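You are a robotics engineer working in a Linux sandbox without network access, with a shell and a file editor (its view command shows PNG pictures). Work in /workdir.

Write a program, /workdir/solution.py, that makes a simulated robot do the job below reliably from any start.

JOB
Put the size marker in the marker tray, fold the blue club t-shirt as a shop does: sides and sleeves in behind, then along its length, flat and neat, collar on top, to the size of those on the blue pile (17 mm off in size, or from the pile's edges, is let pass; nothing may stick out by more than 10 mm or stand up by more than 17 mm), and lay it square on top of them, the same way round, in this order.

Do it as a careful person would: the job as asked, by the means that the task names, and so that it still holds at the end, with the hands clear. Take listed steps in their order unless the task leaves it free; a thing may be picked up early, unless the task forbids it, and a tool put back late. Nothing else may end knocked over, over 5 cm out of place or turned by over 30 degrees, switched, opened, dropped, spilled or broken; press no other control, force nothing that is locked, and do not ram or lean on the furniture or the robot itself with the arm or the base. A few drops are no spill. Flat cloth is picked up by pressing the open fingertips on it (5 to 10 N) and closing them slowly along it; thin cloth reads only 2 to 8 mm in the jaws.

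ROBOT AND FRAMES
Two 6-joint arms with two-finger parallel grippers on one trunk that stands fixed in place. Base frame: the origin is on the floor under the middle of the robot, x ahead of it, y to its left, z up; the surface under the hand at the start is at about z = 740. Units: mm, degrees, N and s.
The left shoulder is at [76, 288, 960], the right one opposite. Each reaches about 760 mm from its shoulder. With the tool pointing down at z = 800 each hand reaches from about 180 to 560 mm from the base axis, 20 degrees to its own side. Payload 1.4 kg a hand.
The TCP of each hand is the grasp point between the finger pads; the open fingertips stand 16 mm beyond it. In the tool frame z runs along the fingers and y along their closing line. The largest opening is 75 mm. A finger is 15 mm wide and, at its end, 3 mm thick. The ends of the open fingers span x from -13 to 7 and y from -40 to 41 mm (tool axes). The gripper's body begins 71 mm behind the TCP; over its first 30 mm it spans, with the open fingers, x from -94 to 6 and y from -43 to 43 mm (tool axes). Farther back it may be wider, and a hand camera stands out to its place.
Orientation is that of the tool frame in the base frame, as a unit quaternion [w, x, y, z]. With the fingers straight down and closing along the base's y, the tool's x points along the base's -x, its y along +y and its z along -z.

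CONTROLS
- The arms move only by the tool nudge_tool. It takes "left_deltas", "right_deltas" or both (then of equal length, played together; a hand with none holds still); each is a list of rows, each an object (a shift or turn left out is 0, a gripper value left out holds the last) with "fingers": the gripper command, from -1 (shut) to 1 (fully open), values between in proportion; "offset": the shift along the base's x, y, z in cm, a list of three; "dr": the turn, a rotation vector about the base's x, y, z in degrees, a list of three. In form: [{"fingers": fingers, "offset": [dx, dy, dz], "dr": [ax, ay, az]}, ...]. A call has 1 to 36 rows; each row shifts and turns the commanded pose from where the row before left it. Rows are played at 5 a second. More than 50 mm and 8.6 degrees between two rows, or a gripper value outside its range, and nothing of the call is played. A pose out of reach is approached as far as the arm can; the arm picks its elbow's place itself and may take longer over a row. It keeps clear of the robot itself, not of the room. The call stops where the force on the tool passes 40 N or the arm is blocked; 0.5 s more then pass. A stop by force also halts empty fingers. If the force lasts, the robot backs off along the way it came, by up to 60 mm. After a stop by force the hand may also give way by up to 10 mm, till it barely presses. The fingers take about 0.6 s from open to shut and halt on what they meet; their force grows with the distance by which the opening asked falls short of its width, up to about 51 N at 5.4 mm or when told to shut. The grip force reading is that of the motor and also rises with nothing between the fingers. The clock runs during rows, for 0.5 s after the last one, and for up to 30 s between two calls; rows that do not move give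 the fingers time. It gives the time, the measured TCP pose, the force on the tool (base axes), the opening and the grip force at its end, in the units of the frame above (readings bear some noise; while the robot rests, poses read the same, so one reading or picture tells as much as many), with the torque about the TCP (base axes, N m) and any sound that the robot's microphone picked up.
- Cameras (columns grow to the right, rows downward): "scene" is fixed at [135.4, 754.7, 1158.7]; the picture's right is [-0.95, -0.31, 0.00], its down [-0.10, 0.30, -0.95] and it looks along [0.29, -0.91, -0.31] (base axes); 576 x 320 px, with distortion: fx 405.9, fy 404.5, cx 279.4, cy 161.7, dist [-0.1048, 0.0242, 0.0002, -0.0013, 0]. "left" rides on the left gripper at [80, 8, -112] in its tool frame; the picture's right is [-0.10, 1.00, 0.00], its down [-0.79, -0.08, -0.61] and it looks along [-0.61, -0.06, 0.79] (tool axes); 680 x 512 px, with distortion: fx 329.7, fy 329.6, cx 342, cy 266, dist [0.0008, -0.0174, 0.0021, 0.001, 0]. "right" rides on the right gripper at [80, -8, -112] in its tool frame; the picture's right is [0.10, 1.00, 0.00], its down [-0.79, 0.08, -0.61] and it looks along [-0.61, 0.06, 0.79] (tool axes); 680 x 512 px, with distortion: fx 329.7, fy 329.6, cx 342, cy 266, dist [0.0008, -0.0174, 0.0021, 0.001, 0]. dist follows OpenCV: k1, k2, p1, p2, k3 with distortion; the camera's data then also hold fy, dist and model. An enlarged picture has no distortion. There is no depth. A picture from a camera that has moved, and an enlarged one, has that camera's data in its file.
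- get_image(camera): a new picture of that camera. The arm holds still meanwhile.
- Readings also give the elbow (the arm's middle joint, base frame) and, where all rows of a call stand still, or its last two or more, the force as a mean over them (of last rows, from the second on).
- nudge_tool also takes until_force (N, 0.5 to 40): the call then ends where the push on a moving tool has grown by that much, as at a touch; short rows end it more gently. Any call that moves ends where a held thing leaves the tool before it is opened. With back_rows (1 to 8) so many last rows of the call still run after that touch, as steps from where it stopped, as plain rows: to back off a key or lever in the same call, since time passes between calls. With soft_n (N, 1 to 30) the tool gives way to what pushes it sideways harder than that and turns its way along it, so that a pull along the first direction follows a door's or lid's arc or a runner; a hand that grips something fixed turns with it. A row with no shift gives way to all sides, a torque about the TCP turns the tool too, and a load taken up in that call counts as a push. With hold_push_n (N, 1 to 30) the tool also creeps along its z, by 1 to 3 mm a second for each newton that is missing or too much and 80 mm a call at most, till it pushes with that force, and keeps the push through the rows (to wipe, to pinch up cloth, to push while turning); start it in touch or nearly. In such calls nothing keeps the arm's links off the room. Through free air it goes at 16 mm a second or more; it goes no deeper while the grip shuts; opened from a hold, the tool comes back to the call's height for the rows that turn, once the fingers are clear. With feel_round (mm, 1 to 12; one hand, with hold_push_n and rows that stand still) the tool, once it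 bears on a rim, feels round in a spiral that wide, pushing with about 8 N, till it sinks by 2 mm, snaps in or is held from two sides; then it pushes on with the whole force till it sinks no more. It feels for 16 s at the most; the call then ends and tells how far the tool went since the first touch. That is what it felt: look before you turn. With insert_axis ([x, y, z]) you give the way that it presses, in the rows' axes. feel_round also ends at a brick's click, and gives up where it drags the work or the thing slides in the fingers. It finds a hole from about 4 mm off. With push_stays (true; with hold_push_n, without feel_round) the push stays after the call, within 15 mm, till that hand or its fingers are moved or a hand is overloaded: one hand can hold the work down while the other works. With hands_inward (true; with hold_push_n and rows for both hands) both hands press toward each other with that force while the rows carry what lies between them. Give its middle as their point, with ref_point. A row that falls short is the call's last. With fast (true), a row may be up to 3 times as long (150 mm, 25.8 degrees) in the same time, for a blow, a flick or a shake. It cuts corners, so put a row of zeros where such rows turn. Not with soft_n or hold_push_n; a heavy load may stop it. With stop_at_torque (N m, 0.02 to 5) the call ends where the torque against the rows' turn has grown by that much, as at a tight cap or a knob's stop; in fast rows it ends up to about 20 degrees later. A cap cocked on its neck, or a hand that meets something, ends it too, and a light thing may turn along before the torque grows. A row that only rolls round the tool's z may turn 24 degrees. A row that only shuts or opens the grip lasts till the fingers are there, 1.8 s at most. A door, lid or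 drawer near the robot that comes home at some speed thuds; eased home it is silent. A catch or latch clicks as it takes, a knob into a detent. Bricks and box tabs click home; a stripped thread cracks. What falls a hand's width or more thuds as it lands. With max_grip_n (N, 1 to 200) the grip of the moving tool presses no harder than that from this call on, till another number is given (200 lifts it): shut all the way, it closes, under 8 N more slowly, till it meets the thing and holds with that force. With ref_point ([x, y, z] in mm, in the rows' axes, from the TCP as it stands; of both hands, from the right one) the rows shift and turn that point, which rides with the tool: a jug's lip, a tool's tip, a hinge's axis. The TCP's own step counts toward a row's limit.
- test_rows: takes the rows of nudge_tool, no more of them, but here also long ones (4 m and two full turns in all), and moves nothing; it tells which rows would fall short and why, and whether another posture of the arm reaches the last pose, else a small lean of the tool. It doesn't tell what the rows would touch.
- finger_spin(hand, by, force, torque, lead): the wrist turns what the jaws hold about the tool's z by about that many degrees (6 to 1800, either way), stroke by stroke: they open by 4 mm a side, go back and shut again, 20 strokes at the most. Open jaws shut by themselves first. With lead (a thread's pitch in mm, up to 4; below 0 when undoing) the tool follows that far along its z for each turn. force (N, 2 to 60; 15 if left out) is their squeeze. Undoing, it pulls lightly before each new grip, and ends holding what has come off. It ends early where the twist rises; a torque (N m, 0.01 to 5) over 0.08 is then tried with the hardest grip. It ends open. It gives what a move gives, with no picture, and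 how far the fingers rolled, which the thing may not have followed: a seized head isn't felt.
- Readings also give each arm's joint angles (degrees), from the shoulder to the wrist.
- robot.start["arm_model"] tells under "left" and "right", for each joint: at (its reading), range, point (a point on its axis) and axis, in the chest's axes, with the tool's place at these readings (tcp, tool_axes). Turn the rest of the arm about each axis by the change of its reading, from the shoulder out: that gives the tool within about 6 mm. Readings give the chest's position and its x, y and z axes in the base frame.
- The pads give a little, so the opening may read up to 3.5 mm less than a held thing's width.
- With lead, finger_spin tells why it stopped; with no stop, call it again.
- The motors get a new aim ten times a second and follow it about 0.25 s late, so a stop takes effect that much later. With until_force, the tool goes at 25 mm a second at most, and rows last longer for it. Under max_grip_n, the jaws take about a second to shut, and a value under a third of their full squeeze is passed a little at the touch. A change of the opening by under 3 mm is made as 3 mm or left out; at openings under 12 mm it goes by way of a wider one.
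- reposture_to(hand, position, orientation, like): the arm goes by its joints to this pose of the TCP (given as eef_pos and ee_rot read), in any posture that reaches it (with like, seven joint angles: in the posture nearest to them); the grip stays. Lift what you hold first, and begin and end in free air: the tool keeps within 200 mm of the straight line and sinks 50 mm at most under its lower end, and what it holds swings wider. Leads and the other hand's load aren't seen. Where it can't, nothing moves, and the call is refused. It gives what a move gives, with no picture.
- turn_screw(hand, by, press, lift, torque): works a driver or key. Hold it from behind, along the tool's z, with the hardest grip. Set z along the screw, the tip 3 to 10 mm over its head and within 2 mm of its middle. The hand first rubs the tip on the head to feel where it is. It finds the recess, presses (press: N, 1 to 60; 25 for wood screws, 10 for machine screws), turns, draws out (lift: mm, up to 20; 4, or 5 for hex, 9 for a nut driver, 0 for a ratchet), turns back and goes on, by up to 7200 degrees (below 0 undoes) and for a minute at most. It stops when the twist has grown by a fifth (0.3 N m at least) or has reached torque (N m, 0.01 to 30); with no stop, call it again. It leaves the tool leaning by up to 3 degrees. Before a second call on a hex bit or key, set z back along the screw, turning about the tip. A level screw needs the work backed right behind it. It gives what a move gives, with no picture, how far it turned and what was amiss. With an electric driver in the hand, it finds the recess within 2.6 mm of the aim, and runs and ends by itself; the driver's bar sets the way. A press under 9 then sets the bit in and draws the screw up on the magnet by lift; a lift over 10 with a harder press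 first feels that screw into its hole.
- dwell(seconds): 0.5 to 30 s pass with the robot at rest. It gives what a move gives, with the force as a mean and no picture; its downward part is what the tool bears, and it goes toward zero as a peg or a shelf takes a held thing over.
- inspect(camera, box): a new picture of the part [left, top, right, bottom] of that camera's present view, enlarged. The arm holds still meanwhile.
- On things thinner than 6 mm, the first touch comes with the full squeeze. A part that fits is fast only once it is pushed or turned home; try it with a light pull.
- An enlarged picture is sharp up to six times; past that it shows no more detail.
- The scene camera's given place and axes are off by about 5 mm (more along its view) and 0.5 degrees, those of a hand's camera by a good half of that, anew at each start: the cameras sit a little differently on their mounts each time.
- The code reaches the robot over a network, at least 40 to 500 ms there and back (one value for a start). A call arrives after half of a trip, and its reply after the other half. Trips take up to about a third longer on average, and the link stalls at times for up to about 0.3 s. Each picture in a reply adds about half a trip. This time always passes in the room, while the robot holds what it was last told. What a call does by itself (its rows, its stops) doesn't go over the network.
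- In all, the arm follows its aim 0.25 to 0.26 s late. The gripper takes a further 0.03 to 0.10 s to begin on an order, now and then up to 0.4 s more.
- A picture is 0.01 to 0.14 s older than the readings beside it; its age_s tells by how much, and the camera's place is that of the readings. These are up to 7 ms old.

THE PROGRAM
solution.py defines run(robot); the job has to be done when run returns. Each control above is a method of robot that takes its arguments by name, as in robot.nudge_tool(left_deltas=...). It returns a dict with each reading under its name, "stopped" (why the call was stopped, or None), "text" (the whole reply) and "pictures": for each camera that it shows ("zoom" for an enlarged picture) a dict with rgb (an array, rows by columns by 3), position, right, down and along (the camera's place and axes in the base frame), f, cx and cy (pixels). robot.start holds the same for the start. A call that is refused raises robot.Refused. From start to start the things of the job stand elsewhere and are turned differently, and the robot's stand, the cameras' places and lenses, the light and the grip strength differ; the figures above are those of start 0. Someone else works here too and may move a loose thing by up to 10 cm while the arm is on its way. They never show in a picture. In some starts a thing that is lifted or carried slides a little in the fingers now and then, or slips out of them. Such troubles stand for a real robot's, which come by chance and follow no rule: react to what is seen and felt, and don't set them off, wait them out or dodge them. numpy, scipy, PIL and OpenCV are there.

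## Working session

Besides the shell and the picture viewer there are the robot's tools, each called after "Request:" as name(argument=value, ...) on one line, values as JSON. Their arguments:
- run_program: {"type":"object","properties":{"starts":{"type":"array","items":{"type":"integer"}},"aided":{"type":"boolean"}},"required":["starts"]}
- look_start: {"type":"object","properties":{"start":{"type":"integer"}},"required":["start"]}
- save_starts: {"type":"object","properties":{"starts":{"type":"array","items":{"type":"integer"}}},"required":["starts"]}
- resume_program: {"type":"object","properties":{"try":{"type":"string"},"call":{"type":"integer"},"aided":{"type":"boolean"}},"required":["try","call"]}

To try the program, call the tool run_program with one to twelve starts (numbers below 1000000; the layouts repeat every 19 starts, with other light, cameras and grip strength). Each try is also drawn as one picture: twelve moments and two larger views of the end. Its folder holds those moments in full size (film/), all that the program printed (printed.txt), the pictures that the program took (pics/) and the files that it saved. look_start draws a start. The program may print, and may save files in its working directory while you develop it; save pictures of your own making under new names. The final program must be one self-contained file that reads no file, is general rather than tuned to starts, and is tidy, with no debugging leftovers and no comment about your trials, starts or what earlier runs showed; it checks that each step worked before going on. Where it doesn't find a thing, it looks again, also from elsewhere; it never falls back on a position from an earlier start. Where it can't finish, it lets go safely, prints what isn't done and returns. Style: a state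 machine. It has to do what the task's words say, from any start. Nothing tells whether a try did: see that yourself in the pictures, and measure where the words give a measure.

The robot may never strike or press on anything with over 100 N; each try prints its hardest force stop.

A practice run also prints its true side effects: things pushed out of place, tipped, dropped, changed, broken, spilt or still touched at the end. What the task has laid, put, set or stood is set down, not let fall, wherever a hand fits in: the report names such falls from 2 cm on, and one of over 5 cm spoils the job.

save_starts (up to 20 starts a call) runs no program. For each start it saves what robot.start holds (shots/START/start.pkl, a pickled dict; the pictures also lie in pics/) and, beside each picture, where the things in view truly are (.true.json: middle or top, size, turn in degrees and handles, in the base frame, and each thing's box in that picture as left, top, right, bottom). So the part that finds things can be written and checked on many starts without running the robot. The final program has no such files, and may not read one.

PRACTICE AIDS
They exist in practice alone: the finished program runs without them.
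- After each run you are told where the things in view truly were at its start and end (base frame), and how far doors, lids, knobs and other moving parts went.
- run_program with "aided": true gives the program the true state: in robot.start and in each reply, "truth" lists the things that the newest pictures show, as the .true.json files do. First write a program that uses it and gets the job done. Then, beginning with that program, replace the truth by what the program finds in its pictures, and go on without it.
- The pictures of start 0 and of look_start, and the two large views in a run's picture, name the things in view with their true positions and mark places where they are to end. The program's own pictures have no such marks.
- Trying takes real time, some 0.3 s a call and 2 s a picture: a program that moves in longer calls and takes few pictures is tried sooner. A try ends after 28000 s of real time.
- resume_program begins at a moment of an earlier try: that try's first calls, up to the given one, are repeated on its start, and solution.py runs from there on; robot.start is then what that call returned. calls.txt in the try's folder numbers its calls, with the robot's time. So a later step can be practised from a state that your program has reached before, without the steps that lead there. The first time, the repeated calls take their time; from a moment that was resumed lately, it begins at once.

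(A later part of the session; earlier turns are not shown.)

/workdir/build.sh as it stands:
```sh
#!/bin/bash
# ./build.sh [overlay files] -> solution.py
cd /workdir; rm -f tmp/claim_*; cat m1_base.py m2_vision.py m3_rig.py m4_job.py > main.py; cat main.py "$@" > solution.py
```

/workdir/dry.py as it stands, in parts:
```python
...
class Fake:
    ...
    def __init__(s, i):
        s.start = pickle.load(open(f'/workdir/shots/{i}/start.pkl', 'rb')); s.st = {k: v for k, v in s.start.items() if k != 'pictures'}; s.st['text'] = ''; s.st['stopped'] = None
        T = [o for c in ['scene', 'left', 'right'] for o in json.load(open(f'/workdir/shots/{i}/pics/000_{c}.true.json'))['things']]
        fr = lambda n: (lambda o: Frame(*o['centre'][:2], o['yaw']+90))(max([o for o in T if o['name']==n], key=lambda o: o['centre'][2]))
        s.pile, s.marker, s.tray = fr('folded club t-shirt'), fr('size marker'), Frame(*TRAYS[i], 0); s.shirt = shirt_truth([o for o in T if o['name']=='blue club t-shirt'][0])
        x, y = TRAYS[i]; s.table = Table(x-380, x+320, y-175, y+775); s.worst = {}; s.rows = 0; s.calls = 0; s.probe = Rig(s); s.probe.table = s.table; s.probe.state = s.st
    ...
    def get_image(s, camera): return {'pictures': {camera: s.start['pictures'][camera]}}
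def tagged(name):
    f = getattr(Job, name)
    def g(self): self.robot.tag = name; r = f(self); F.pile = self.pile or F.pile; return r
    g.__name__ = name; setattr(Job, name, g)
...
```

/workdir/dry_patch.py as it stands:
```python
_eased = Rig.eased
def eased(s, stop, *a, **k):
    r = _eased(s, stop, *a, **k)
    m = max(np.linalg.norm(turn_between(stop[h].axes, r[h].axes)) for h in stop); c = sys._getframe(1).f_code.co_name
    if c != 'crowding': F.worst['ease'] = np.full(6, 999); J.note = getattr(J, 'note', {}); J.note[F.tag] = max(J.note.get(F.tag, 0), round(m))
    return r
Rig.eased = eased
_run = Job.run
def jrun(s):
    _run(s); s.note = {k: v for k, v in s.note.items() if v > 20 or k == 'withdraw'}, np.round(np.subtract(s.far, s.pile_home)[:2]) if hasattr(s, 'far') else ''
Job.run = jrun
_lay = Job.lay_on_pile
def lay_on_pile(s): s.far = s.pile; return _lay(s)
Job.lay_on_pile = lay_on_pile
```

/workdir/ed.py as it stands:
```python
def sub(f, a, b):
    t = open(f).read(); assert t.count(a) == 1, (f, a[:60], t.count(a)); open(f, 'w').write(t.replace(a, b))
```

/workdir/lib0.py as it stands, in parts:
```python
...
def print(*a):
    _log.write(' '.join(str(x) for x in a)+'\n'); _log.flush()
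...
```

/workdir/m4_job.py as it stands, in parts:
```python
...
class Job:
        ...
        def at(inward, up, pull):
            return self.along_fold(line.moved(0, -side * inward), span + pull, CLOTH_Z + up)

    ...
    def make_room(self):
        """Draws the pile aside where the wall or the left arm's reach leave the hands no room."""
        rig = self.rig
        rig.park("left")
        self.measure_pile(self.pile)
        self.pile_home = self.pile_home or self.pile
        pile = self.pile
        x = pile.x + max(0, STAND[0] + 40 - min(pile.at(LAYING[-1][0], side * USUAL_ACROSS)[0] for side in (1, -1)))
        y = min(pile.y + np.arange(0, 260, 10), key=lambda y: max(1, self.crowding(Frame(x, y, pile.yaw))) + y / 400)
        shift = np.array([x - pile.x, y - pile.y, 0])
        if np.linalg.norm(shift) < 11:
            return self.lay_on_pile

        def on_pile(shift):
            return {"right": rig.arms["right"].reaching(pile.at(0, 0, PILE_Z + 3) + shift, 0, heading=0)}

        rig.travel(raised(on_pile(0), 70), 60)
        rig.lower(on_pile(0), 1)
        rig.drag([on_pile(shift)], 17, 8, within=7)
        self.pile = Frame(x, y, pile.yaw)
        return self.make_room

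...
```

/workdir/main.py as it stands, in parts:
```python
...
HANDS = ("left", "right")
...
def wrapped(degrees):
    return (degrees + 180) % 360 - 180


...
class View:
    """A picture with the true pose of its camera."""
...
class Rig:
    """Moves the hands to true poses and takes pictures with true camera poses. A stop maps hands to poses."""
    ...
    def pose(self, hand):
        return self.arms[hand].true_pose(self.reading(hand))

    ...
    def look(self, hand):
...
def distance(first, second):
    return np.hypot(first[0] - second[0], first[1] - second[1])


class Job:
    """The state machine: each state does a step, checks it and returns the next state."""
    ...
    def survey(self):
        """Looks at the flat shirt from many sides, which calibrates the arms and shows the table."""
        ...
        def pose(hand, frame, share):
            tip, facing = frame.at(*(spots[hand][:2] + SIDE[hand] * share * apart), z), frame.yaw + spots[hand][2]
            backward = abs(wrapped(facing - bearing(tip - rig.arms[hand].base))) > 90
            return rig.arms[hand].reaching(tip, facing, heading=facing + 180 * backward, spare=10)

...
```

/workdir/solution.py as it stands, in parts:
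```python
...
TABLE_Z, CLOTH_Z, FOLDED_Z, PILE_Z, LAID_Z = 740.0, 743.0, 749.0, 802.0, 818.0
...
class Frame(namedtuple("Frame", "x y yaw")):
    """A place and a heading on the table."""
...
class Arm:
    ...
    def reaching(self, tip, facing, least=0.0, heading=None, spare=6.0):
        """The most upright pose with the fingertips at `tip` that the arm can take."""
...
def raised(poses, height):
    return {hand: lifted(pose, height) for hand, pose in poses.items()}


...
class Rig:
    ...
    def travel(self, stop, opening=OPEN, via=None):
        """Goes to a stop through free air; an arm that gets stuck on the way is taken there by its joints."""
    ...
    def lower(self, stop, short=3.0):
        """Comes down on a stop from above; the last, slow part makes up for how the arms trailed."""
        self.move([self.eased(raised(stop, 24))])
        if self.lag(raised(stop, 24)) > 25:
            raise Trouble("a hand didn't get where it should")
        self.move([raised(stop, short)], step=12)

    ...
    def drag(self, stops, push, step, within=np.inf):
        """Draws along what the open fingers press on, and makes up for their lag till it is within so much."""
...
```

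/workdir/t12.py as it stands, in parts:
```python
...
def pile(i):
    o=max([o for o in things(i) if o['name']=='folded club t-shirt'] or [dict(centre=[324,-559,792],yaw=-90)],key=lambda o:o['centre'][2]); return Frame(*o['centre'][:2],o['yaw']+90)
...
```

Request:
resume_program(try="043_start215", call=124, aided=true)

```text
start 215: the program ran to its end; ended at 587 s after 214 calls; force stops 0; side effects: none; picture: runs/049_start215/film.png
truly, at the start (base frame, mm): size marker middle [256.0, -283.0, 812.0], turned -97.0 degrees; tray top [505.0, -275.0, 744.0], turned -90.0 degrees; blue club t-shirt middle [464.0, 171.0, 742.0], its own corners (two of the hem, then the upper outer ends) [[187.0, 241.0, 742.0], [309.0, -69.0, 742.0], [663.0, -22.0, 743.0], [478.0, 448.0, 743.0]], the middle of its top edge [653.0, 245.0, 742.0], 100% lying open; folded club t-shirt middle [301.0, -289.0, 792.0], turned -97.0 degrees; folded club t-shirt middle [307.0, -290.0, 771.0], turned -96.0 degrees; folded club t-shirt middle [301.0, -297.0, 750.0], turned -98.0 degrees; marker tray middle [505.0, -275.0, 748.0], turned -90.0 degrees
truly, at the end (base frame, mm): size marker middle [512.0, -278.0, 754.0], turned -180.0 degrees; tray top [505.0, -275.0, 744.0], turned -90.0 degrees; blue club t-shirt middle [479.0, 34.0, 747.0], its own corners (two of the hem, then the upper outer ends) [[243.0, 59.0, 742.0], [253.0, 2.0, 741.0], [595.0, 89.0, 745.0], [581.0, -39.0, 741.0]], the middle of its top edge [677.0, 39.0, 742.0], 49% lying open; folded club t-shirt middle [297.0, -291.0, 792.0], turned -77.0 degrees; folded club t-shirt middle [292.0, -265.0, 771.0], turned -78.0 degrees; folded club t-shirt middle [286.0, -271.0, 750.0],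 turned -81.0 degrees; marker tray middle [505.0, -275.0, 748.0], turned -90.0 degrees
start [ 279. -290.  981.] [0.8, 0.6, 0.5] [(301, -289, 792, -7, 0), (307, -290, 771, -6, 0), (301, -297, 750, -8, 0)]
17 8 0 moved y [88 86 85] x [-5 -5 -6] yaw [-1 -1 -1]
17 8 0 moved y [-89 -83 -83] x [-3 -4 -3] yaw [3 2 2]
17 8 11 moved y [92 90 90] x [17 16 16] yaw [-1 -1 -1]
17 8 11 moved y [-95 -90 -91] x [-5 -4 -4] yaw [3 4 3]
17 8 -5 moved y [93 87 88] x [-19 -20 -20] yaw [-3 -3 -3]
17 8 -5 moved y [-90 -86 -85] x [2 1 1] yaw [2 2 2]
17 8 5 moved y [93 92 90] x [16 14 13] yaw [ 0 -1  0]
17 8 5 moved y [-97 -83 -82] x [-3 -2 -1] yaw [2 1 0]
10 8 0 moved y [92 91 91] x [-7 -6 -7] yaw [0 0 0]
10 8 0 moved y [-87 -85 -85] x [3 2 2] yaw [1 1 1]
10 8 5 moved y [86 85 85] x [1 2 2] yaw [-1 -1 -1]
10 8 5 moved y [-84 -82 -82] x [3 2 2] yaw [1 1 1]
24 8 0 moved y [94 92 91] x [-3 -3 -3] yaw [-1 -1 -1]
24 8 0 moved y [-104  -98  -98] x [-2 -1 -3] yaw [4 4 4]
24 8 5 moved y [105 103 103] x [9 8 8] yaw [ 0 -1 -1]
24 8 5 moved y [-104 -100 -100] x [-4 -6 -4] yaw [3 4 4]
17 4 0 moved y [95 94 94] x [-8 -8 -7] yaw [1 0 1]
17 4 0 moved y [-91 -89 -89] x [2 2 1] yaw [1 2 1]
17 4 5 moved y [93 92 92] x [8 7 8] yaw [2 2 2]
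17 4 5 moved y [-95 -92 -91] x [-4 -5 -5] yaw [2 2 2]
17 14 0 moved y [94 91 90] x [-6 -7 -7] yaw [-1 -2 -2]
17 14 0 moved y [-92 -91 -88] x [2 1 1] yaw [2 2 2]
17 14 5 moved y [92 92 91] x [7 7 7] yaw [-1  0  0]
17 14 5 moved y [-91 -91 -90] x [-5 -6 -6] yaw [2 2 2]
```

```bash
cd /workdir && python3 - <<'E'
from ed import sub
sub('m4_job.py','''        if np.linalg.norm(shift) < 11:
            return self.lay_on_pile

        def on_pile(shift):
            return {"right": rig.arms["right"].reaching(pile.at(0, 0, PILE_Z + 3) + shift, 0, heading=0)}

        rig.travel(raised(on_pile(0), 70), 60)
        rig.lower(on_pile(0), 1)
        rig.drag([on_pile(shift)], 17, 8, within=7)
        self.pile = Frame(x, y, pile.yaw)
''','''        if np.linalg.norm(shift) < (11 if self.visits[self.make_room] < 3 else 23):
            return self.lay_on_pile
        # In short stretches, so that the top shirt can't come off even if it slides on the others.
        stops = [{"right": rig.arms["right"].reaching(pile.at(0, 0, PILE_Z + 3) + share * shift, 0, heading=0)}
                 for share in np.linspace(0, 1, int(np.linalg.norm(shift) / 75) + 2)]
        for first, last in zip(stops, stops[1:]):
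            rig.travel(raised(first, 70), 60)
            rig.lower(first, 1)
            rig.drag([last], 13, 5, within=7)
        self.pile = Frame(x, y, pile.yaw)
''')
E
./build.sh; python3 dry.py 8,6,13 2>&1 | cut -c1-200; awk 'length>120' solution.py | head; cp solution.py keep/solution_050.py
```

```text
Done.
== 8 calls 101 rows 1045 cpu 11 room 2 ({'lay_on_pile': 28, 'withdraw': 2}, array([  0., 210.])) return_pile[ 19.  -1. 235.  74. 127.  77.]
Done.
== 6 calls 96 rows 969 cpu 7 room 2 ({'withdraw': 12}, array([11., 90.]))
Done.
== 13 calls 80 rows 868 cpu 5 room 1 ({'lay_on_pile': 31, 'withdraw': 26}, array([0., 0.])) check_laid[ 15.  -3.  53.  68.  62. 105.]
```

Request:
run_program(starts=[226,227,228,229,230,231,232,233,234,235,236,237])

```text
start 226: the program ran to its end; ended at 325 s after 146 calls; force stops 0; side effects: none; picture: runs/050_start226/film.png
truly, at the start (base frame, mm): size marker middle [289.0, -290.0, 812.0], turned -82.0 degrees; tray top [555.0, -325.0, 744.0], turned -90.0 degrees; blue club t-shirt middle [470.0, 109.0, 742.0], its own corners (two of the hem, then the upper outer ends) [[211.0, 228.0, 742.0], [274.0, -98.0, 742.0], [631.0, -117.0, 743.0], [534.0, 378.0, 743.0]], the middle of its top edge [669.0, 148.0, 742.0], 100% lying open; folded club t-shirt middle [334.0, -285.0, 792.0], turned -82.0 degrees; folded club t-shirt middle [340.0, -274.0, 771.0], turned -81.0 degrees; folded club t-shirt middle [336.0, -282.0, 750.0], turned -84.0 degrees; marker tray middle [555.0, -325.0, 748.0], turned -90.0 degrees
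truly, at the end (base frame, mm): size marker middle [558.0, -325.0, 754.0], turned 2.0 degrees; tray top [555.0, -325.0, 744.0], turned -90.0 degrees; blue club t-shirt middle [320.0, -288.0, 817.0], its own corners (two of the hem, then the upper outer ends) [[400.0, -251.0, 812.0], [396.0, -304.0, 817.0], [375.0, -227.0, 822.0], [380.0, -283.0, 814.0]], the middle of its top edge [441.0, -280.0, 804.0], 28% lying open; folded club t-shirt middle [334.0, -285.0, 792.0], turned -82.0 degrees; folded club t-shirt middle [341.0, -274.0, 771.0], turned -81.0 degrees; folded club t-shirt middle [336.0, -282.0, 750.0], turned -84.0 degrees; marker tray middle [555.0, -325.0, 748.0], turned -90.0 degrees
Done.

start 227: the program ran to its end; ended at 304 s after 146 calls; force stops 0; side effects: none; picture: runs/050_start227/film.png
truly, at the start (base frame, mm): size marker middle [301.0, -294.0, 812.0], turned -78.0 degrees; tray top [555.0, -325.0, 744.0], turned -90.0 degrees; blue club t-shirt middle [471.0, 100.0, 742.0], its own corners (two of the hem, then the upper outer ends) [[226.0, 246.0, 742.0], [255.0, -86.0, 742.0], [608.0, -141.0, 743.0], [563.0, 362.0, 743.0]], the middle of its top edge [673.0, 118.0, 742.0], 100% lying open; folded club t-shirt middle [346.0, -286.0, 792.0], turned -78.0 degrees; folded club t-shirt middle [351.0, -275.0, 771.0], turned -77.0 degrees; folded club t-shirt middle [348.0, -282.0, 750.0], turned -80.0 degrees; marker tray middle [555.0, -325.0, 748.0], turned -90.0 degrees
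truly, at the end (base frame, mm): size marker middle [558.0, -329.0, 754.0], turned -2.0 degrees; tray top [555.0, -325.0, 744.0], turned -90.0 degrees; blue club t-shirt middle [331.0, -289.0, 817.0], its own corners (two of the hem, then the upper outer ends) [[411.0, -246.0, 812.0], [399.0, -290.0, 814.0], [380.0, -227.0, 823.0], [395.0, -277.0, 807.0]], the middle of its top edge [453.0, -274.0, 804.0], 29% lying open; folded club t-shirt middle [346.0, -286.0, 792.0], turned -78.0 degrees; folded club t-shirt middle [351.0, -275.0, 771.0], turned -77.0 degrees; folded club t-shirt middle [348.0, -282.0, 750.0], turned -80.0 degrees; marker tray middle [555.0, -325.0, 748.0], turned -90.0 degrees
Done.

start 228: the program ran to its end; ended at 347 s after 162 calls; force stops 0; side effects: none; picture: runs/050_start228/film.png
truly, at the start (base frame, mm): size marker middle [284.0, -279.0, 812.0], turned -88.0 degrees; tray top [555.0, -275.0, 744.0], turned -90.0 degrees; blue club t-shirt middle [505.0, 131.0, 742.0], its own corners (two of the hem, then the upper outer ends) [[273.0, 297.0, 742.0], [274.0, -36.0, 742.0], [621.0, -121.0, 743.0], [619.0, 384.0, 743.0]], the middle of its top edge [708.0, 132.0, 742.0], 100% lying open; folded club t-shirt middle [330.0, -278.0, 792.0], turned -88.0 degrees; folded club t-shirt middle [337.0, -271.0, 771.0], turned -87.0 degrees; folded club t-shirt middle [331.0, -279.0, 750.0], turned -90.0 degrees; marker tray middle [555.0, -275.0, 748.0], turned -90.0 degrees
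truly, at the end (base frame, mm): size marker middle [557.0, -278.0, 754.0], turned 2.0 degrees; tray top [555.0, -275.0, 744.0], turned -90.0 degrees; blue club t-shirt middle [311.0, -286.0, 817.0], its own corners (two of the hem, then the upper outer ends) [[405.0, -239.0, 815.0], [406.0, -321.0, 816.0], [346.0, -226.0, 818.0], [375.0, -273.0, 807.0]], the middle of its top edge [424.0, -296.0, 805.0], 27% lying open; folded club t-shirt middle [325.0, -288.0, 792.0], turned -89.0 degrees; folded club t-shirt middle [333.0, -282.0, 771.0], turned -88.0 degrees; folded club t-shirt middle [327.0, -284.0, 750.0], turned -89.0 degrees; marker tray middle [555.0, -275.0, 748.0], turned -90.0 degrees
Done.

start 229: the program ran to its end; ended at 348 s after 165 calls; force stops 0; side effects: none; picture: runs/050_start229/film.png
truly, at the start (base frame, mm): size marker middle [302.0, -280.0, 812.0], turned -77.0 degrees; tray top [555.0, -275.0, 744.0], turned -90.0 degrees; blue club t-shirt middle [430.0, 162.0, 742.0], its own corners (two of the hem, then the upper outer ends) [[184.0, 307.0, 742.0], [215.0, -25.0, 742.0], [568.0, -78.0, 743.0], [521.0, 424.0, 743.0]], the middle of its top edge [632.0, 181.0, 742.0], 100% lying open; folded club t-shirt middle [347.0, -270.0, 792.0], turned -76.0 degrees; folded club t-shirt middle [352.0, -261.0, 771.0], turned -75.0 degrees; folded club t-shirt middle [348.0, -266.0, 750.0], turned -78.0 degrees; marker tray middle [555.0, -275.0, 748.0], turned -90.0 degrees
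truly, at the end (base frame, mm): size marker middle [557.0, -277.0, 754.0], turned 0.0 degrees; tray top [555.0, -275.0, 744.0], turned -90.0 degrees; blue club t-shirt middle [334.0, -286.0, 816.0], its own corners (two of the hem, then the upper outer ends) [[408.0, -226.0, 814.0], [431.0, -305.0, 808.0], [363.0, -219.0, 823.0], [391.0, -253.0, 809.0]], the middle of its top edge [453.0, -277.0, 804.0], 27% lying open; folded club t-shirt middle [348.0, -280.0, 792.0], turned -77.0 degrees; folded club t-shirt middle [353.0, -273.0, 771.0], turned -76.0 degrees; folded club t-shirt middle [348.0, -273.0, 750.0], turned -78.0 degrees; marker tray middle [555.0, -275.0, 748.0], turned -90.0 degrees
Done.

start 230: the program ran to its end; ended at 373 s after 167 calls; force stops 0; side effects: none; picture: runs/050_start230/film.png
truly, at the start (base frame, mm): size marker middle [253.0, -257.0, 812.0], turned -92.0 degrees; tray top [505.0, -275.0, 744.0], turned -90.0 degrees; blue club t-shirt middle [412.0, 132.0, 742.0], its own corners (two of the hem, then the upper outer ends) [[180.0, 298.0, 742.0], [181.0, -35.0, 742.0], [528.0, -120.0, 743.0], [526.0, 385.0, 743.0]], the middle of its top edge [615.0, 133.0, 742.0], 100% lying open; folded club t-shirt middle [299.0, -260.0, 792.0], turned -92.0 degrees; folded club t-shirt middle [304.0, -256.0, 771.0], turned -91.0 degrees; folded club t-shirt middle [298.0, -264.0, 750.0], turned -94.0 degrees; marker tray middle [505.0, -275.0, 748.0], turned -90.0 degrees
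truly, at the end (base frame, mm): size marker middle [510.0, -279.0, 754.0], turned -179.0 degrees; tray top [505.0, -275.0, 744.0], turned -90.0 degrees; blue club t-shirt middle [289.0, -268.0, 815.0], its own corners (two of the hem, then the upper outer ends) [[372.0, -213.0, 810.0], [369.0, -319.0, 808.0], [339.0, -211.0, 819.0], [360.0, -292.0, 811.0]], the middle of its top edge [409.0, -292.0, 804.0], 29% lying open; folded club t-shirt middle [300.0, -270.0, 792.0], turned -94.0 degrees; folded club t-shirt middle [306.0, -269.0, 771.0], turned -93.0 degrees; folded club t-shirt middle [300.0, -270.0, 750.0], turned -94.0 degrees; marker tray middle [505.0, -275.0, 748.0], turned -90.0 degrees
Done.

start 231: the program ran to its end; ended at 357 s after 150 calls; force stops 0; side effects: none; picture: runs/050_start231/film.png
truly, at the start (base frame, mm): size marker middle [292.0, -254.0, 812.0], turned -92.0 degrees; tray top [555.0, -325.0, 744.0], turned -90.0 degrees; blue club t-shirt middle [484.0, 123.0, 742.0], its own corners (two of the hem, then the upper outer ends) [[275.0, 317.0, 742.0], [234.0, -13.0, 742.0], [566.0, -142.0, 743.0], [629.0, 359.0, 743.0]], the middle of its top edge [685.0, 98.0, 742.0], 100% lying open; folded club t-shirt middle [337.0, -256.0, 792.0], turned -92.0 degrees; folded club t-shirt middle [343.0, -252.0, 771.0], turned -90.0 degrees; folded club t-shirt middle [337.0, -260.0, 750.0], turned -93.0 degrees; marker tray middle [555.0, -325.0, 748.0], turned -90.0 degrees
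truly, at the end (base frame, mm): size marker middle [557.0, -325.0, 754.0], turned -179.0 degrees; tray top [555.0, -325.0, 744.0], turned -90.0 degrees; blue club t-shirt middle [322.0, -251.0, 816.0], its own corners (two of the hem, then the upper outer ends) [[417.0, -199.0, 809.0], [414.0, -282.0, 813.0], [365.0, -183.0, 824.0], [390.0, -244.0, 808.0]], the middle of its top edge [435.0, -266.0, 804.0], 27% lying open; folded club t-shirt middle [339.0, -256.0, 792.0], turned -92.0 degrees; folded club t-shirt middle [345.0, -252.0, 771.0], turned -91.0 degrees; folded club t-shirt middle [338.0, -260.0, 750.0], turned -93.0 degrees; marker tray middle [555.0, -325.0, 748.0], turned -90.0 degrees
Done.

start 232: the program ran to its end; ended at 320 s after 154 calls; force stops 0; side effects: none; picture: runs/050_start232/film.png
truly, at the start (base frame, mm): size marker middle [328.0, -300.0, 812.0], turned -87.0 degrees; tray top [605.0, -375.0, 744.0], turned -90.0 degrees; blue club t-shirt middle [513.0, 96.0, 742.0], its own corners (two of the hem, then the upper outer ends) [[259.0, 225.0, 742.0], [309.0, -104.0, 742.0], [665.0, -136.0, 743.0], [588.0, 363.0, 743.0]], the middle of its top edge [714.0, 127.0, 742.0], 100% lying open; folded club t-shirt middle [373.0, -299.0, 792.0], turned -87.0 degrees; folded club t-shirt middle [381.0, -291.0, 771.0], turned -86.0 degrees; folded club t-shirt middle [376.0, -300.0, 750.0], turned -89.0 degrees; marker tray middle [605.0, -375.0, 748.0], turned -90.0 degrees
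truly, at the end (base frame, mm): size marker middle [609.0, -377.0, 754.0], turned 0.0 degrees; tray top [605.0, -375.0, 744.0], turned -90.0 degrees; blue club t-shirt middle [353.0, -299.0, 816.0], its own corners (two of the hem, then the upper outer ends) [[453.0, -227.0, 813.0], [448.0, -343.0, 808.0], [391.0, -244.0, 815.0], [404.0, -295.0, 807.0]], the middle of its top edge [469.0, -305.0, 804.0], 27% lying open; folded club t-shirt middle [374.0, -299.0, 792.0], turned -87.0 degrees; folded club t-shirt middle [381.0, -291.0, 771.0], turned -86.0 degrees; folded club t-shirt middle [376.0, -300.0, 750.0], turned -89.0 degrees
Done.

start 233: the program ran to its end; ended at 360 s after 170 calls; force stops 0; side effects: none; picture: runs/050_start233/film.png
truly, at the start (base frame, mm): size marker middle [255.0, -299.0, 812.0], turned -87.0 degrees; tray top [505.0, -275.0, 744.0], turned -90.0 degrees; blue club t-shirt middle [429.0, 168.0, 742.0], its own corners (two of the hem, then the upper outer ends) [[202.0, 340.0, 742.0], [194.0, 7.0, 742.0], [538.0, -87.0, 743.0], [550.0, 417.0, 743.0]], the middle of its top edge [632.0, 163.0, 742.0], 100% lying open; folded club t-shirt middle [300.0, -297.0, 792.0], turned -87.0 degrees; folded club t-shirt middle [307.0, -289.0, 771.0], turned -86.0 degrees; folded club t-shirt middle [302.0, -297.0, 750.0], turned -88.0 degrees; marker tray middle [505.0, -275.0, 748.0], turned -90.0 degrees
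truly, at the end (base frame, mm): size marker middle [505.0, -277.0, 754.0], turned 0.0 degrees; tray top [505.0, -275.0, 744.0], turned -90.0 degrees; blue club t-shirt middle [309.0, -305.0, 818.0], its own corners (two of the hem, then the upper outer ends) [[393.0, -265.0, 812.0], [382.0, -341.0, 816.0], [355.0, -248.0, 819.0], [365.0, -324.0, 805.0]], the middle of its top edge [433.0, -312.0, 804.0], 27% lying open; folded club t-shirt middle [321.0, -301.0, 792.0], turned -86.0 degrees; folded club t-shirt middle [326.0, -297.0, 771.0], turned -85.0 degrees; folded club t-shirt middle [321.0, -297.0, 750.0], turned -86.0 degrees; marker tray middle [505.0, -275.0, 748.0], turned -90.0 degrees
Done.

start 234: the program ran to its end; ended at 364 s after 177 calls; force stops 0; side effects: none; picture: runs/050_start234/film.png
truly, at the start (base frame, mm): size marker middle [256.0, -283.0, 812.0], turned -97.0 degrees; tray top [505.0, -275.0, 744.0], turned -90.0 degrees; blue club t-shirt middle [464.0, 171.0, 742.0], its own corners (two of the hem, then the upper outer ends) [[187.0, 241.0, 742.0], [309.0, -69.0, 742.0], [663.0, -22.0, 743.0], [478.0, 448.0, 743.0]], the middle of its top edge [653.0, 245.0, 742.0], 100% lying open; folded club t-shirt middle [301.0, -289.0, 792.0], turned -97.0 degrees; folded club t-shirt middle [307.0, -290.0, 771.0], turned -96.0 degrees; folded club t-shirt middle [301.0, -297.0, 750.0], turned -98.0 degrees; marker tray middle [505.0, -275.0, 748.0], turned -90.0 degrees
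truly, at the end (base frame, mm): size marker middle [509.0, -276.0, 754.0], turned 179.0 degrees; tray top [505.0, -275.0, 744.0], turned -90.0 degrees; blue club t-shirt middle [302.0, -295.0, 817.0], its own corners (two of the hem, then the upper outer ends) [[400.0, -260.0, 813.0], [372.0, -321.0, 812.0], [365.0, -256.0, 823.0], [367.0, -297.0, 809.0]], the middle of its top edge [421.0, -317.0, 804.0], 29% lying open; folded club t-shirt middle [315.0, -295.0, 792.0], turned -98.0 degrees; folded club t-shirt middle [319.0, -301.0, 771.0], turned -97.0 degrees; folded club t-shirt middle [313.0, -300.0, 750.0], turned -98.0 degrees; marker tray middle [505.0, -275.0, 748.0], turned -90.0 degrees
Done.

start 235: the program ran to its end; ended at 354 s after 164 calls; force stops 0; side effects: none; picture: runs/050_start235/film.png
truly, at the start (base frame, mm): size marker middle [295.0, -206.0, 812.0], turned -95.0 degrees; tray top [555.0, -325.0, 744.0], turned -90.0 degrees; blue club t-shirt middle [477.0, 132.0, 742.0], its own corners (two of the hem, then the upper outer ends) [[234.0, 281.0, 742.0], [259.0, -51.0, 742.0], [610.0, -111.0, 743.0], [573.0, 393.0, 743.0]], the middle of its top edge [679.0, 148.0, 742.0], 100% lying open; folded club t-shirt middle [340.0, -211.0, 792.0], turned -95.0 degrees; folded club t-shirt middle [346.0, -209.0, 771.0], turned -94.0 degrees; folded club t-shirt middle [340.0, -217.0, 750.0], turned -96.0 degrees; marker tray middle [555.0, -325.0, 748.0], turned -90.0 degrees
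truly, at the end (base frame, mm): size marker middle [558.0, -324.0, 754.0], turned -180.0 degrees; tray top [555.0, -325.0, 744.0], turned -90.0 degrees; blue club t-shirt middle [320.0, -200.0, 819.0], its own corners (two of the hem, then the upper outer ends) [[419.0, -160.0, 806.0], [372.0, -231.0, 805.0], [391.0, -181.0, 828.0], [387.0, -237.0, 803.0]], the middle of its top edge [447.0, -203.0, 804.0], 29% lying open; folded club t-shirt middle [343.0, -211.0, 792.0], turned -95.0 degrees; folded club t-shirt middle [347.0, -209.0, 771.0], turned -94.0 degrees; folded club t-shirt middle [341.0, -217.0, 750.0], turned -96.0 degrees; marker tray middle [555.0, -325.0, 748.0], turned -90.0 degrees
Done.

start 236: the program ran to its end; ended at 431 s after 198 calls; force stops 0; side effects: none; picture: runs/050_start236/film.png
truly, at the start (base frame, mm): size marker middle [279.0, -558.0, 812.0], turned -90.0 degrees; tray top [555.0, -525.0, 744.0], turned -90.0 degrees; blue club t-shirt middle [437.0, -112.0, 742.0], its own corners (two of the hem, then the upper outer ends) [[184.0, 19.0, 742.0], [232.0, -310.0, 742.0], [587.0, -345.0, 743.0], [514.0, 154.0, 743.0]], the middle of its top edge [638.0, -83.0, 742.0], 100% lying open; folded club t-shirt middle [324.0, -559.0, 792.0], turned -90.0 degrees; folded club t-shirt middle [332.0, -554.0, 771.0], turned -89.0 degrees; folded club t-shirt middle [324.0, -562.0, 750.0], turned -92.0 degrees
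truly, at the end (base frame, mm): size marker middle [553.0, -526.0, 754.0], turned 0.0 degrees; tray top [555.0, -525.0, 744.0], turned -90.0 degrees; blue club t-shirt middle [300.0, -555.0, 816.0], its own corners (two of the hem, then the upper outer ends) [[387.0, -470.0, 808.0], [380.0, -590.0, 808.0], [344.0, -489.0, 823.0], [366.0, -543.0, 807.0]], the middle of its top edge [423.0, -571.0, 804.0], 28% lying open; folded club t-shirt middle [312.0, -551.0, 792.0], turned -89.0 degrees; folded club t-shirt middle [318.0, -550.0, 771.0], turned -89.0 degrees; folded club t-shirt middle [313.0, -549.0, 750.0], turned -89.0 degrees
Done.

start 237: the program ran to its end; ended at 300 s after 145 calls; force stops 0; side effects: none; picture: runs/050_start237/film.png
truly, at the start (base frame, mm): size marker middle [297.0, -262.0, 812.0], turned -86.0 degrees; tray top [555.0, -325.0, 744.0], turned -90.0 degrees; blue club t-shirt middle [500.0, 104.0, 742.0], its own corners (two of the hem, then the upper outer ends) [[292.0, 299.0, 742.0], [249.0, -31.0, 742.0], [581.0, -161.0, 743.0], [647.0, 339.0, 743.0]], the middle of its top edge [701.0, 78.0, 742.0], 100% lying open; folded club t-shirt middle [342.0, -259.0, 792.0], turned -85.0 degrees; folded club t-shirt middle [349.0, -250.0, 771.0], turned -84.0 degrees; folded club t-shirt middle [344.0, -258.0, 750.0], turned -87.0 degrees; marker tray middle [555.0, -325.0, 748.0], turned -90.0 degrees
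truly, at the end (base frame, mm): size marker middle [559.0, -325.0, 754.0], turned 0.0 degrees; tray top [555.0, -325.0, 744.0], turned -90.0 degrees; blue club t-shirt middle [333.0, -257.0, 817.0], its own corners (two of the hem, then the upper outer ends) [[418.0, -195.0, 814.0], [438.0, -307.0, 813.0], [366.0, -187.0, 820.0], [392.0, -235.0, 807.0]], the middle of its top edge [448.0, -263.0, 804.0], 28% lying open; folded club t-shirt middle [343.0, -259.0, 792.0], turned -85.0 degrees; folded club t-shirt middle [350.0, -250.0, 771.0], turned -84.0 degrees; folded club t-shirt middle [345.0, -259.0, 750.0], turned -87.0 degrees; marker tray middle [555.0, -325.0, 748.0], turned -90.0 degrees
Done.
```

```bash
cd /workdir && python3 meas.py 050
```

```text
 226 L  88  87  87  90  88 R  85  89  90  94   . W 173 175 177 184   . far 117 | Done.
 227 L  85  85  86  91  91 R  87  92  93  98   . W 172 176 179 189   . far 120 | Done.
 228 L  88  86  89  92  93 R  87  88  89  90  88 W 174 174 178 182 181 far 118 | Done.
 229 L  87  85  85  87  88 R  85  88  94 101 102 W 172 172 179 187 190 far 121 | Done.
 230 L  89  93 100 107 100 R  91  91  95  94  94 W 179 184 194 202 194 far 120 | Done.
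 231 L  84  88  94  99 101 R  84  84  86  87  88 W 169 173 180 186 189 far 112 | Done.
 232 L  87  85  86  89  89 R  84  86  88  89  88 W 170 171 174 178 177 far 111 | Done.
 233 L  82  86  87  91  89 R  87  90  93  96  97 W 170 176 180 187 186 far 124 | Done.
 234 L  94  94  94  98  95 R  96  98 103 102 104 W 190 192 197 200 198 far 119 | Done.
 235 L  84  95 100 102  93 R  90  87  91  92  95 W 174 183 191 194 188 far 117 | Done.
 236 L  82  83  89  95  94 R  87  89  92  94  94 W 169 172 181 189 188 far 123 | Done.
 237 L  89  89  94  97  97 R  86  88  90  93  93 W 175 176 183 190 190 far 130 | Done.
```

View /workdir/tmp/a.png

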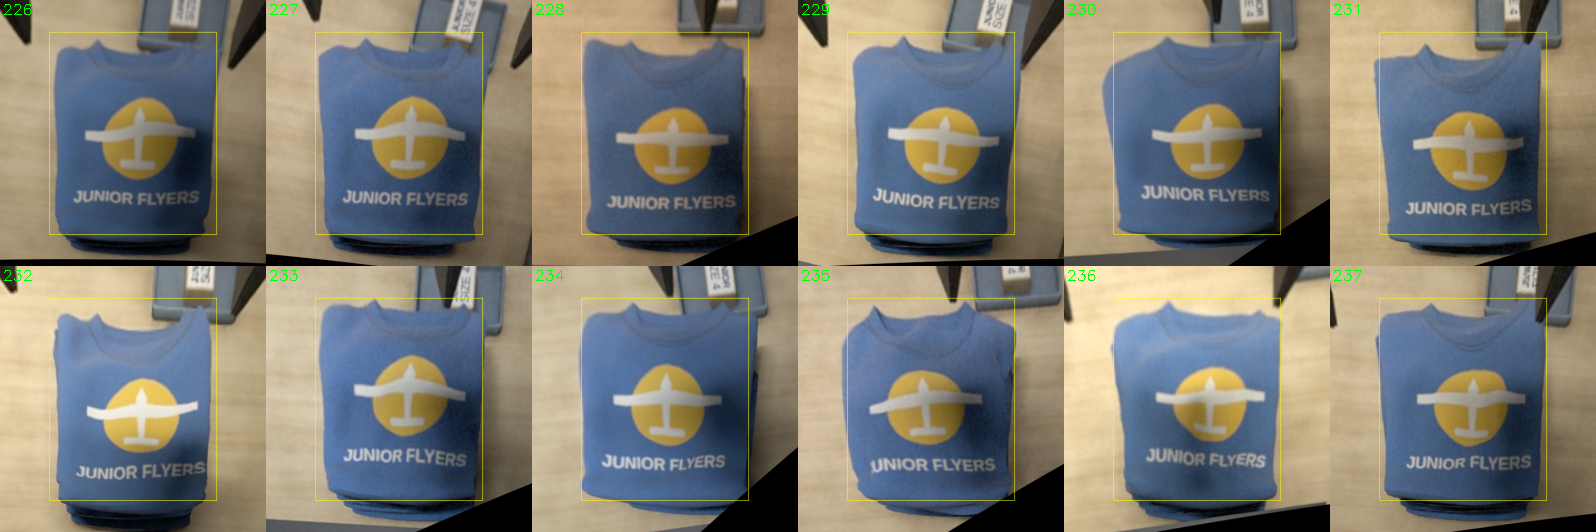

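Request:
save_starts(starts=[1015,1034,1053,1072,1091,1110,1129,1148,1167,1186,1021,1040,1059,1078,1097,1011,1030,1049,1068,1087])

```text
shots/1015: start.pkl, pics/000_scene.true.json, pics/000_right.true.json, pics/000_left.true.json
shots/1034: start.pkl, pics/000_scene.true.json, pics/000_right.true.json, pics/000_left.true.json
shots/1053: start.pkl, pics/000_scene.true.json, pics/000_right.true.json, pics/000_left.true.json
shots/1072: start.pkl, pics/000_scene.true.json, pics/000_right.true.json, pics/000_left.true.json
shots/1091: start.pkl, pics/000_scene.true.json, pics/000_right.true.json, pics/000_left.true.json
shots/1110: start.pkl, pics/000_scene.true.json, pics/000_right.true.json, pics/000_left.true.json
shots/1129: start.pkl, pics/000_scene.true.json, pics/000_right.true.json, pics/000_left.true.json
shots/1148: start.pkl, pics/000_scene.true.json, pics/000_right.true.json, pics/000_left.true.json
shots/1167: start.pkl, pics/000_scene.true.json, pics/000_right.true.json, pics/000_left.true.json
shots/1186: start.pkl, pics/000_scene.true.json, pics/000_right.true.json, pics/000_left.true.json
shots/1021: start.pkl, pics/000_scene.true.json, pics/000_right.true.json, pics/000_left.true.json
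shots/1040: start.pkl, pics/000_scene.true.json, pics/000_right.true.json, pics/000_left.true.json
shots/1059: start.pkl, pics/000_scene.true.json, pics/000_right.true.json, pics/000_left.true.json
shots/1078: start.pkl, pics/000_scene.true.json, pics/000_right.true.json, pics/000_left.true.json
shots/1097: start.pkl, pics/000_scene.true.json, pics/000_right.true.json, pics/000_left.true.json
shots/1011: start.pkl, pics/000_scene.true.json, pics/000_right.true.json, pics/000_left.true.json
shots/1030: start.pkl, pics/000_scene.true.json, pics/000_right.true.json, pics/000_left.true.json
shots/1049: start.pkl, pics/000_scene.true.json, pics/000_right.true.json, pics/000_left.true.json
shots/1068: start.pkl, pics/000_scene.true.json, pics/000_right.true.json, pics/000_left.true.json
shots/1087: start.pkl, pics/000_scene.true.json, pics/000_right.true.json, pics/000_left.true.json
```

Request:
save_starts(starts=[2000,2001,2002,2003,2004,2005,2006,2007,2008,2009,2010,2011,2012,2013,2014,2015,2016,2017,2018,2019])

```text
shots/2000: start.pkl, pics/000_scene.true.json, pics/000_right.true.json, pics/000_left.true.json
shots/2001: start.pkl, pics/000_scene.true.json, pics/000_right.true.json, pics/000_left.true.json
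shots/2002: start.pkl, pics/000_scene.true.json, pics/000_right.true.json, pics/000_left.true.json
shots/2003: start.pkl, pics/000_scene.true.json, pics/000_right.true.json, pics/000_left.true.json
shots/2004: start.pkl, pics/000_scene.true.json, pics/000_right.true.json, pics/000_left.true.json
shots/2005: start.pkl, pics/000_scene.true.json, pics/000_right.true.json, pics/000_left.true.json
shots/2006: start.pkl, pics/000_scene.true.json, pics/000_right.true.json, pics/000_left.true.json
shots/2007: start.pkl, pics/000_scene.true.json, pics/000_right.true.json, pics/000_left.true.json
shots/2008: start.pkl, pics/000_scene.true.json, pics/000_right.true.json, pics/000_left.true.json
shots/2009: start.pkl, pics/000_scene.true.json, pics/000_right.true.json, pics/000_left.true.json
shots/2010: start.pkl, pics/000_scene.true.json, pics/000_right.true.json, pics/000_left.true.json
shots/2011: start.pkl, pics/000_scene.true.json, pics/000_right.true.json, pics/000_left.true.json
shots/2012: start.pkl, pics/000_scene.true.json, pics/000_right.true.json, pics/000_left.true.json
shots/2013: start.pkl, pics/000_scene.true.json, pics/000_right.true.json, pics/000_left.true.json
shots/2014: start.pkl, pics/000_scene.true.json, pics/000_right.true.json, pics/000_left.true.json
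shots/2015: start.pkl, pics/000_scene.true.json, pics/000_right.true.json, pics/000_left.true.json
shots/2016: start.pkl, pics/000_scene.true.json, pics/000_right.true.json, pics/000_left.true.json
shots/2017: start.pkl, pics/000_scene.true.json, pics/000_right.true.json, pics/000_left.true.json
shots/2018: start.pkl, pics/000_scene.true.json, pics/000_right.true.json, pics/000_left.true.json
shots/2019: start.pkl, pics/000_scene.true.json, pics/000_right.true.json, pics/000_left.true.json
```

Request:
save_starts(starts=[3000,3001,3002,3003,3004,3005,3006,3007,3008,3009,3010,3011,3012,3013,3014,3015,3016,3017,3018,3019])

```text
shots/3000: start.pkl, pics/000_scene.true.json, pics/000_right.true.json, pics/000_left.true.json
shots/3001: start.pkl, pics/000_scene.true.json, pics/000_right.true.json, pics/000_left.true.json
shots/3002: start.pkl, pics/000_scene.true.json, pics/000_right.true.json, pics/000_left.true.json
shots/3003: start.pkl, pics/000_scene.true.json, pics/000_right.true.json, pics/000_left.true.json
shots/3004: start.pkl, pics/000_scene.true.json, pics/000_right.true.json, pics/000_left.true.json
shots/3005: start.pkl, pics/000_scene.true.json, pics/000_right.true.json, pics/000_left.true.json
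shots/3006: start.pkl, pics/000_scene.true.json, pics/000_right.true.json, pics/000_left.true.json
shots/3007: start.pkl, pics/000_scene.true.json, pics/000_right.true.json, pics/000_left.true.json
shots/3008: start.pkl, pics/000_scene.true.json, pics/000_right.true.json, pics/000_left.true.json
shots/3009: start.pkl, pics/000_scene.true.json, pics/000_right.true.json, pics/000_left.true.json
shots/3010: start.pkl, pics/000_scene.true.json, pics/000_right.true.json, pics/000_left.true.json
shots/3011: start.pkl, pics/000_scene.true.json, pics/000_right.true.json, pics/000_left.true.json
shots/3012: start.pkl, pics/000_scene.true.json, pics/000_right.true.json, pics/000_left.true.json
shots/3013: start.pkl, pics/000_scene.true.json, pics/000_right.true.json, pics/000_left.true.json
shots/3014: start.pkl, pics/000_scene.true.json, pics/000_right.true.json, pics/000_left.true.json
shots/3015: start.pkl, pics/000_scene.true.json, pics/000_right.true.json, pics/000_left.true.json
shots/3016: start.pkl, pics/000_scene.true.json, pics/000_right.true.json, pics/000_left.true.json
shots/3017: start.pkl, pics/000_scene.true.json, pics/000_right.true.json, pics/000_left.true.json
shots/3018: start.pkl, pics/000_scene.true.json, pics/000_right.true.json, pics/000_left.true.json
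shots/3019: start.pkl, pics/000_scene.true.json, pics/000_right.true.json, pics/000_left.true.json
```

```bash
cd /workdir && cat > t38.py <<'E'
# first steps on saved starts: shirt match, and clearances of the survey's moves
import sys, glob
src=open('dry.py').read().split("def tagged")[0].replace("TRAYS[i]","TRAYS[i%19]"); exec(src)
real=match_shirt
from multiprocessing import Pool
def one(i):
    global F, match_shirt, sight, find_table
    F=Fake(i); F.tag='survey'; J=Job(F); rig=J.rig
    views=[rig.look(h) for h in HANDS]; fr,score=real(views+[View(F.start['pictures']['scene'])])
    match_shirt=lambda v:(fr,1); sight=lambda v,f:1; Rig.calibrate=lambda s,x,f:(f,[1]); find_table=lambda v,m:F.table
    p=[np.round(rig.pose(h).tip) for h in HANDS]; J.survey()
    return i,score,distance(fr,F.shirt),wrapped(fr.yaw-F.shirt.yaw),F.worst['survey'],p
ids=sorted(int(d.split('/')[1]) for d in glob.glob('shots/*') if int(d.split('/')[1])>=200)
with Pool(2) as P: R=P.map(one,ids,1)
print('n',len(R),'score min',min(r[1] for r in R),'dist max',max(r[2] for r in R),'yaw max',max(abs(r[3]) for r in R))
print('worst margins',np.min([r[4] for r in R],0))
for h in (0,1): print(np.min([r[5][h] for r in R],0),np.max([r[5][h] for r in R],0))
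for r in R:
    if r[1]<.5 or (r[4]<[1,1,6,10,5,0]).any(): print(r[0],r[0]%19,round(r[1],2),round(r[2]),round(r[3]),r[4],*r[5])
E
OMP_NUM_THREADS=1 timeout 560 python3 t38.py
```

```text
n 61 score min 0.58558273 dist max 37.15498024294268 yaw max 5.34305575857519
worst margins [ 3.  4. 47. 64. 56. -0.]
[269. -52. 935.] [331. 103. 988.]
[ 162. -543.  935.] [ 387. -160. 1012.]
1087 4 0.8 17 1 [  6.   4. 125.  81. 162.  -0.] [275.  43. 936.] [ 320. -240.  938.]
```

```bash
cd /workdir; for f in runs/03[78]_start*/log.txt; do echo -n "$(echo $f | cut -d/ -f2 | sed 's/_start/:/') $(grep 'TIPS laid' $f | sed 's/.*top \([0-9]*\).*mid \([0-9]*\).*/\1,\2/') $(grep '^PINCH' $f | tail -1 | sed 's/.*\], \([0-9.]*\)) (.*\], \([0-9.]*\))/w\1,\2/') | "; done; echo; sed -n 70,130p dev2.py | cut -c1-260; python3 - <<'E'
import cv2,numpy as np,glob
fs=sorted(glob.glob('/workdir/runs/038_start*/s6.png'))[:6]
T=[cv2.imread(f) for f in fs]; print(T[0].shape)
T=[cv2.resize(t,(520,int(520*t.shape[0]/t.shape[1]))) for t in T]
cv2.imwrite('/workdir/tmp/a.png',np.vstack([np.hstack(T[:3]),np.hstack(T[3:])]))
E
```

```text
037:134 836,814 w6.6,6.9 | 037:135 841,816 w5.7,7.0 | 037:136 838,817 w8.6,7.3 | 037:137 836,815 w6.8,7.0 | 037:138 841,818 w7.2,6.7 | 037:139  w7.5,7.3 | 037:141 836,816 w7.8,8.3 | 037:143 841,816 w6.5,6.5 | 037:145 839,816 w7.0,7.0 | 037:147 839,816 w6.8,7.4 | 037:150 839,817 w8.0,7.2 | 037:159 839,817 w7.5,7.5 | 038:152 838,815 w6.7,7.2 | 038:153 837,816 w7.0,7.0 | 038:154 839,815 w7.7,6.7 | 038:157 837,815 w7.6,7.2 | 038:158 838,815 w6.0,6.7 | 038:160 846,815 w6.9,7.9 | 038:162 838,816 w7.6,6.5 | 038:164 836,816 w7.4,7.8 | 038:165 840,816 w8.5,5.0 | 038:166 839,816 w6.7,6.8 | 038:168 836,816 w7.0,6.6 | 038:177 836,815 w8.1,7.8 | 
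    S = J.shirt.frame; o = J.robot.first.get('blue club t-shirt'); log('SURVEY', np.array(S), np.array(J.rig.table), 'misfit', J.rig.misfits, *[J.rig.arms[h].errors for h in HANDS])
    if o: T = shirt_truth(o); J.mine = lambda p: S.world(T.local(np.array(p, float))); J.dyaw = S.yaw-T.yaw; log('  off', np.array(S)-T)
@after(Rig, 'calibrate')
def _(rig, r, *a): rig.misfits = r[1]
@after(Rig, 'look_from')
def _(rig, r, *a): rig.last = r
@after(Job, 'seek')
def _(J, r, name, *a):
    o = J.robot.piles[0] if name == 'pile' and J.robot.piles else J.robot.seen.get({'tray': 'marker tray'}.get(name, name))
    log('SEEK', name, np.array(r[0]), o and np.array(r[0][:3])-frame_of(J, o), 'wall', round(r[0][1]-J.rig.table.right))
    if name == 'pile' and J.pile: piles(J, 'seen')
@after(Job, 'measure_shirt')
def _(J, r, guess):
    J.nm = getattr(J, 'nm', 0)+1; log('FOUND', J.nm, np.array(J.shirt.frame), J.shirt.folds.ravel(), 'off', np.array(J.shirt.frame)-guess.frame); n = len(J.shirt.folds); F = J.shirt.frame
    cv2.imwrite(f'v{4 if abs(F.yaw) < 45 and n == 2 else n+1}.png', picture(J.rig.last, F.moved(0, 0, -90), 300 if n < 2 else 170, 746, 1, 300))
    o = J.robot.seen.get('blue club t-shirt')
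    if o: log('TIPS', f'm{n}', 'own', I(F.local(J.mine(np.array(o['own_corners']))).ravel()), 'neck', I(F.local(J.mine(o['neck']))), 'top', o['top_z'])
_find_tray = find_tray
def find_tray(view, around):
    r = _find_tray(view, around); log('  tray', r and np.array(r), r and round(match([view], View.tray, TRAY, 12, 750, r, 1, 1, [r.yaw])[1], 2)); return r
@after(Job, 'corrected')
def _(J, r, stop, views): log('  hover', *[r[h].tip[:2]-stop[h].tip[:2] for h in r])
@after(Rig, 'lower')
def _(rig, r, stop, *a): log('  lowered', *[rig.pose(h).tip-stop[h].tip for h in stop])
@after(Job, 'pinch_up')
def _(J, r, stop, *a): log('PINCH', *[(I(J.shirt.frame.local(stop[h].tip)), I(J.shirt.frame.local(p)), J.rig.opening(h)) for h, p in zip(HANDS, r)])
@after(Rig, 'carry')
def _(rig, r, stops, *a):
    J = rig.robot.job
    if 'left' in stops[0] and rig.pose('left').tip[2] > 1000 and hasattr(J, 'mine'):
        l, r = rig.pose('left').tip, rig.pose('right').tip; tips(J, Frame(*(l+r)[:2]/2, bearing(l-r)-90), 'hang')
@after(Job, 'withdraw')
def _(J, r):
    if hasattr(J, 'mine') and r == J.check_laid: tips(J, J.pile, 'laid')
def end_views(J):
    F = J.pile
    rig = J.rig; top = rig.last; P = rig.eased({'left': Pose(F.at(0, 215, 850), tool_axes(F.yaw-90, 55, F.yaw-90))}); v = rig.look_from(P)[0]; rig.last = top
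    u = v.project(np.array([F.at(0, 60, 810)]))[0]; x, y = int(np.clip(u[0], 170, 510)), int(np.clip(u[1], 80, 430))
    im = J.robot.inspect(camera='left', box=[x-170, y-80, x+170, y+80])['pictures']['zoom']['rgb']; cv2.imwrite('s6.png', (255*(np.asarray(im)/255.)**.55).astype(np.uint8)[::-1, ::-1, ::-1]); rig.park('left')
    if hasattr(J, 'mine'): fresh(J); F = frame_of(J, J.robot.piles[0]); tips(J, F, 'end'); piles(J, 'end')
    im = picture(J.rig.last, F, 170, 820); c = int(170/.6); a, b = int(114.5/.6), int(94.5/.6); cv2.rectangle(im, (c-b, c-a), (c+b, c+a), (0, 255, 255), 1); cv2.imwrite('v6.png', im)
    v = J.rig.last[0]; pickle.dump(dict(view={k: x for k, x in v.__dict__.items() if k not in ('red', 'blueness')}, pile=tuple(F)), open('end.pkl', 'wb'))
@after(Job, 'check_laid')
def _(J, r): log('OVERHANG', round(overhang(J.rig.last[0], J.pile)), round(match(J.rig.last, View.cloth, LAID, 20, LAID_Z, J.pile, 120, 3, J.pile.yaw+np.arange(-12, 13, 3))[1], 2)); J.rig.park('right'); end_views(J)
@after(Job, 'return_pile')
def _(J, r):
    if r is None and hasattr(J, 'mine'): fresh(J); tips(J, frame_of(J, J.robot.piles[0]), 'last'); piles(J, 'last')
VARIANTS = [{}]
def run(robot):
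    spy = Spy(robot); V = VARIANTS[variant() % len(VARIANTS)]; globals().update(V); log('KIND', ' '.join(f'{k[:6]}={v}' for k, v in V.items() if not isinstance(v, (list, dict)))); spy.job = J = Job(spy)
    try: J.run()
    except Exception: log('CRASH', traceback.format_exc())
(513, 680, 3)
```

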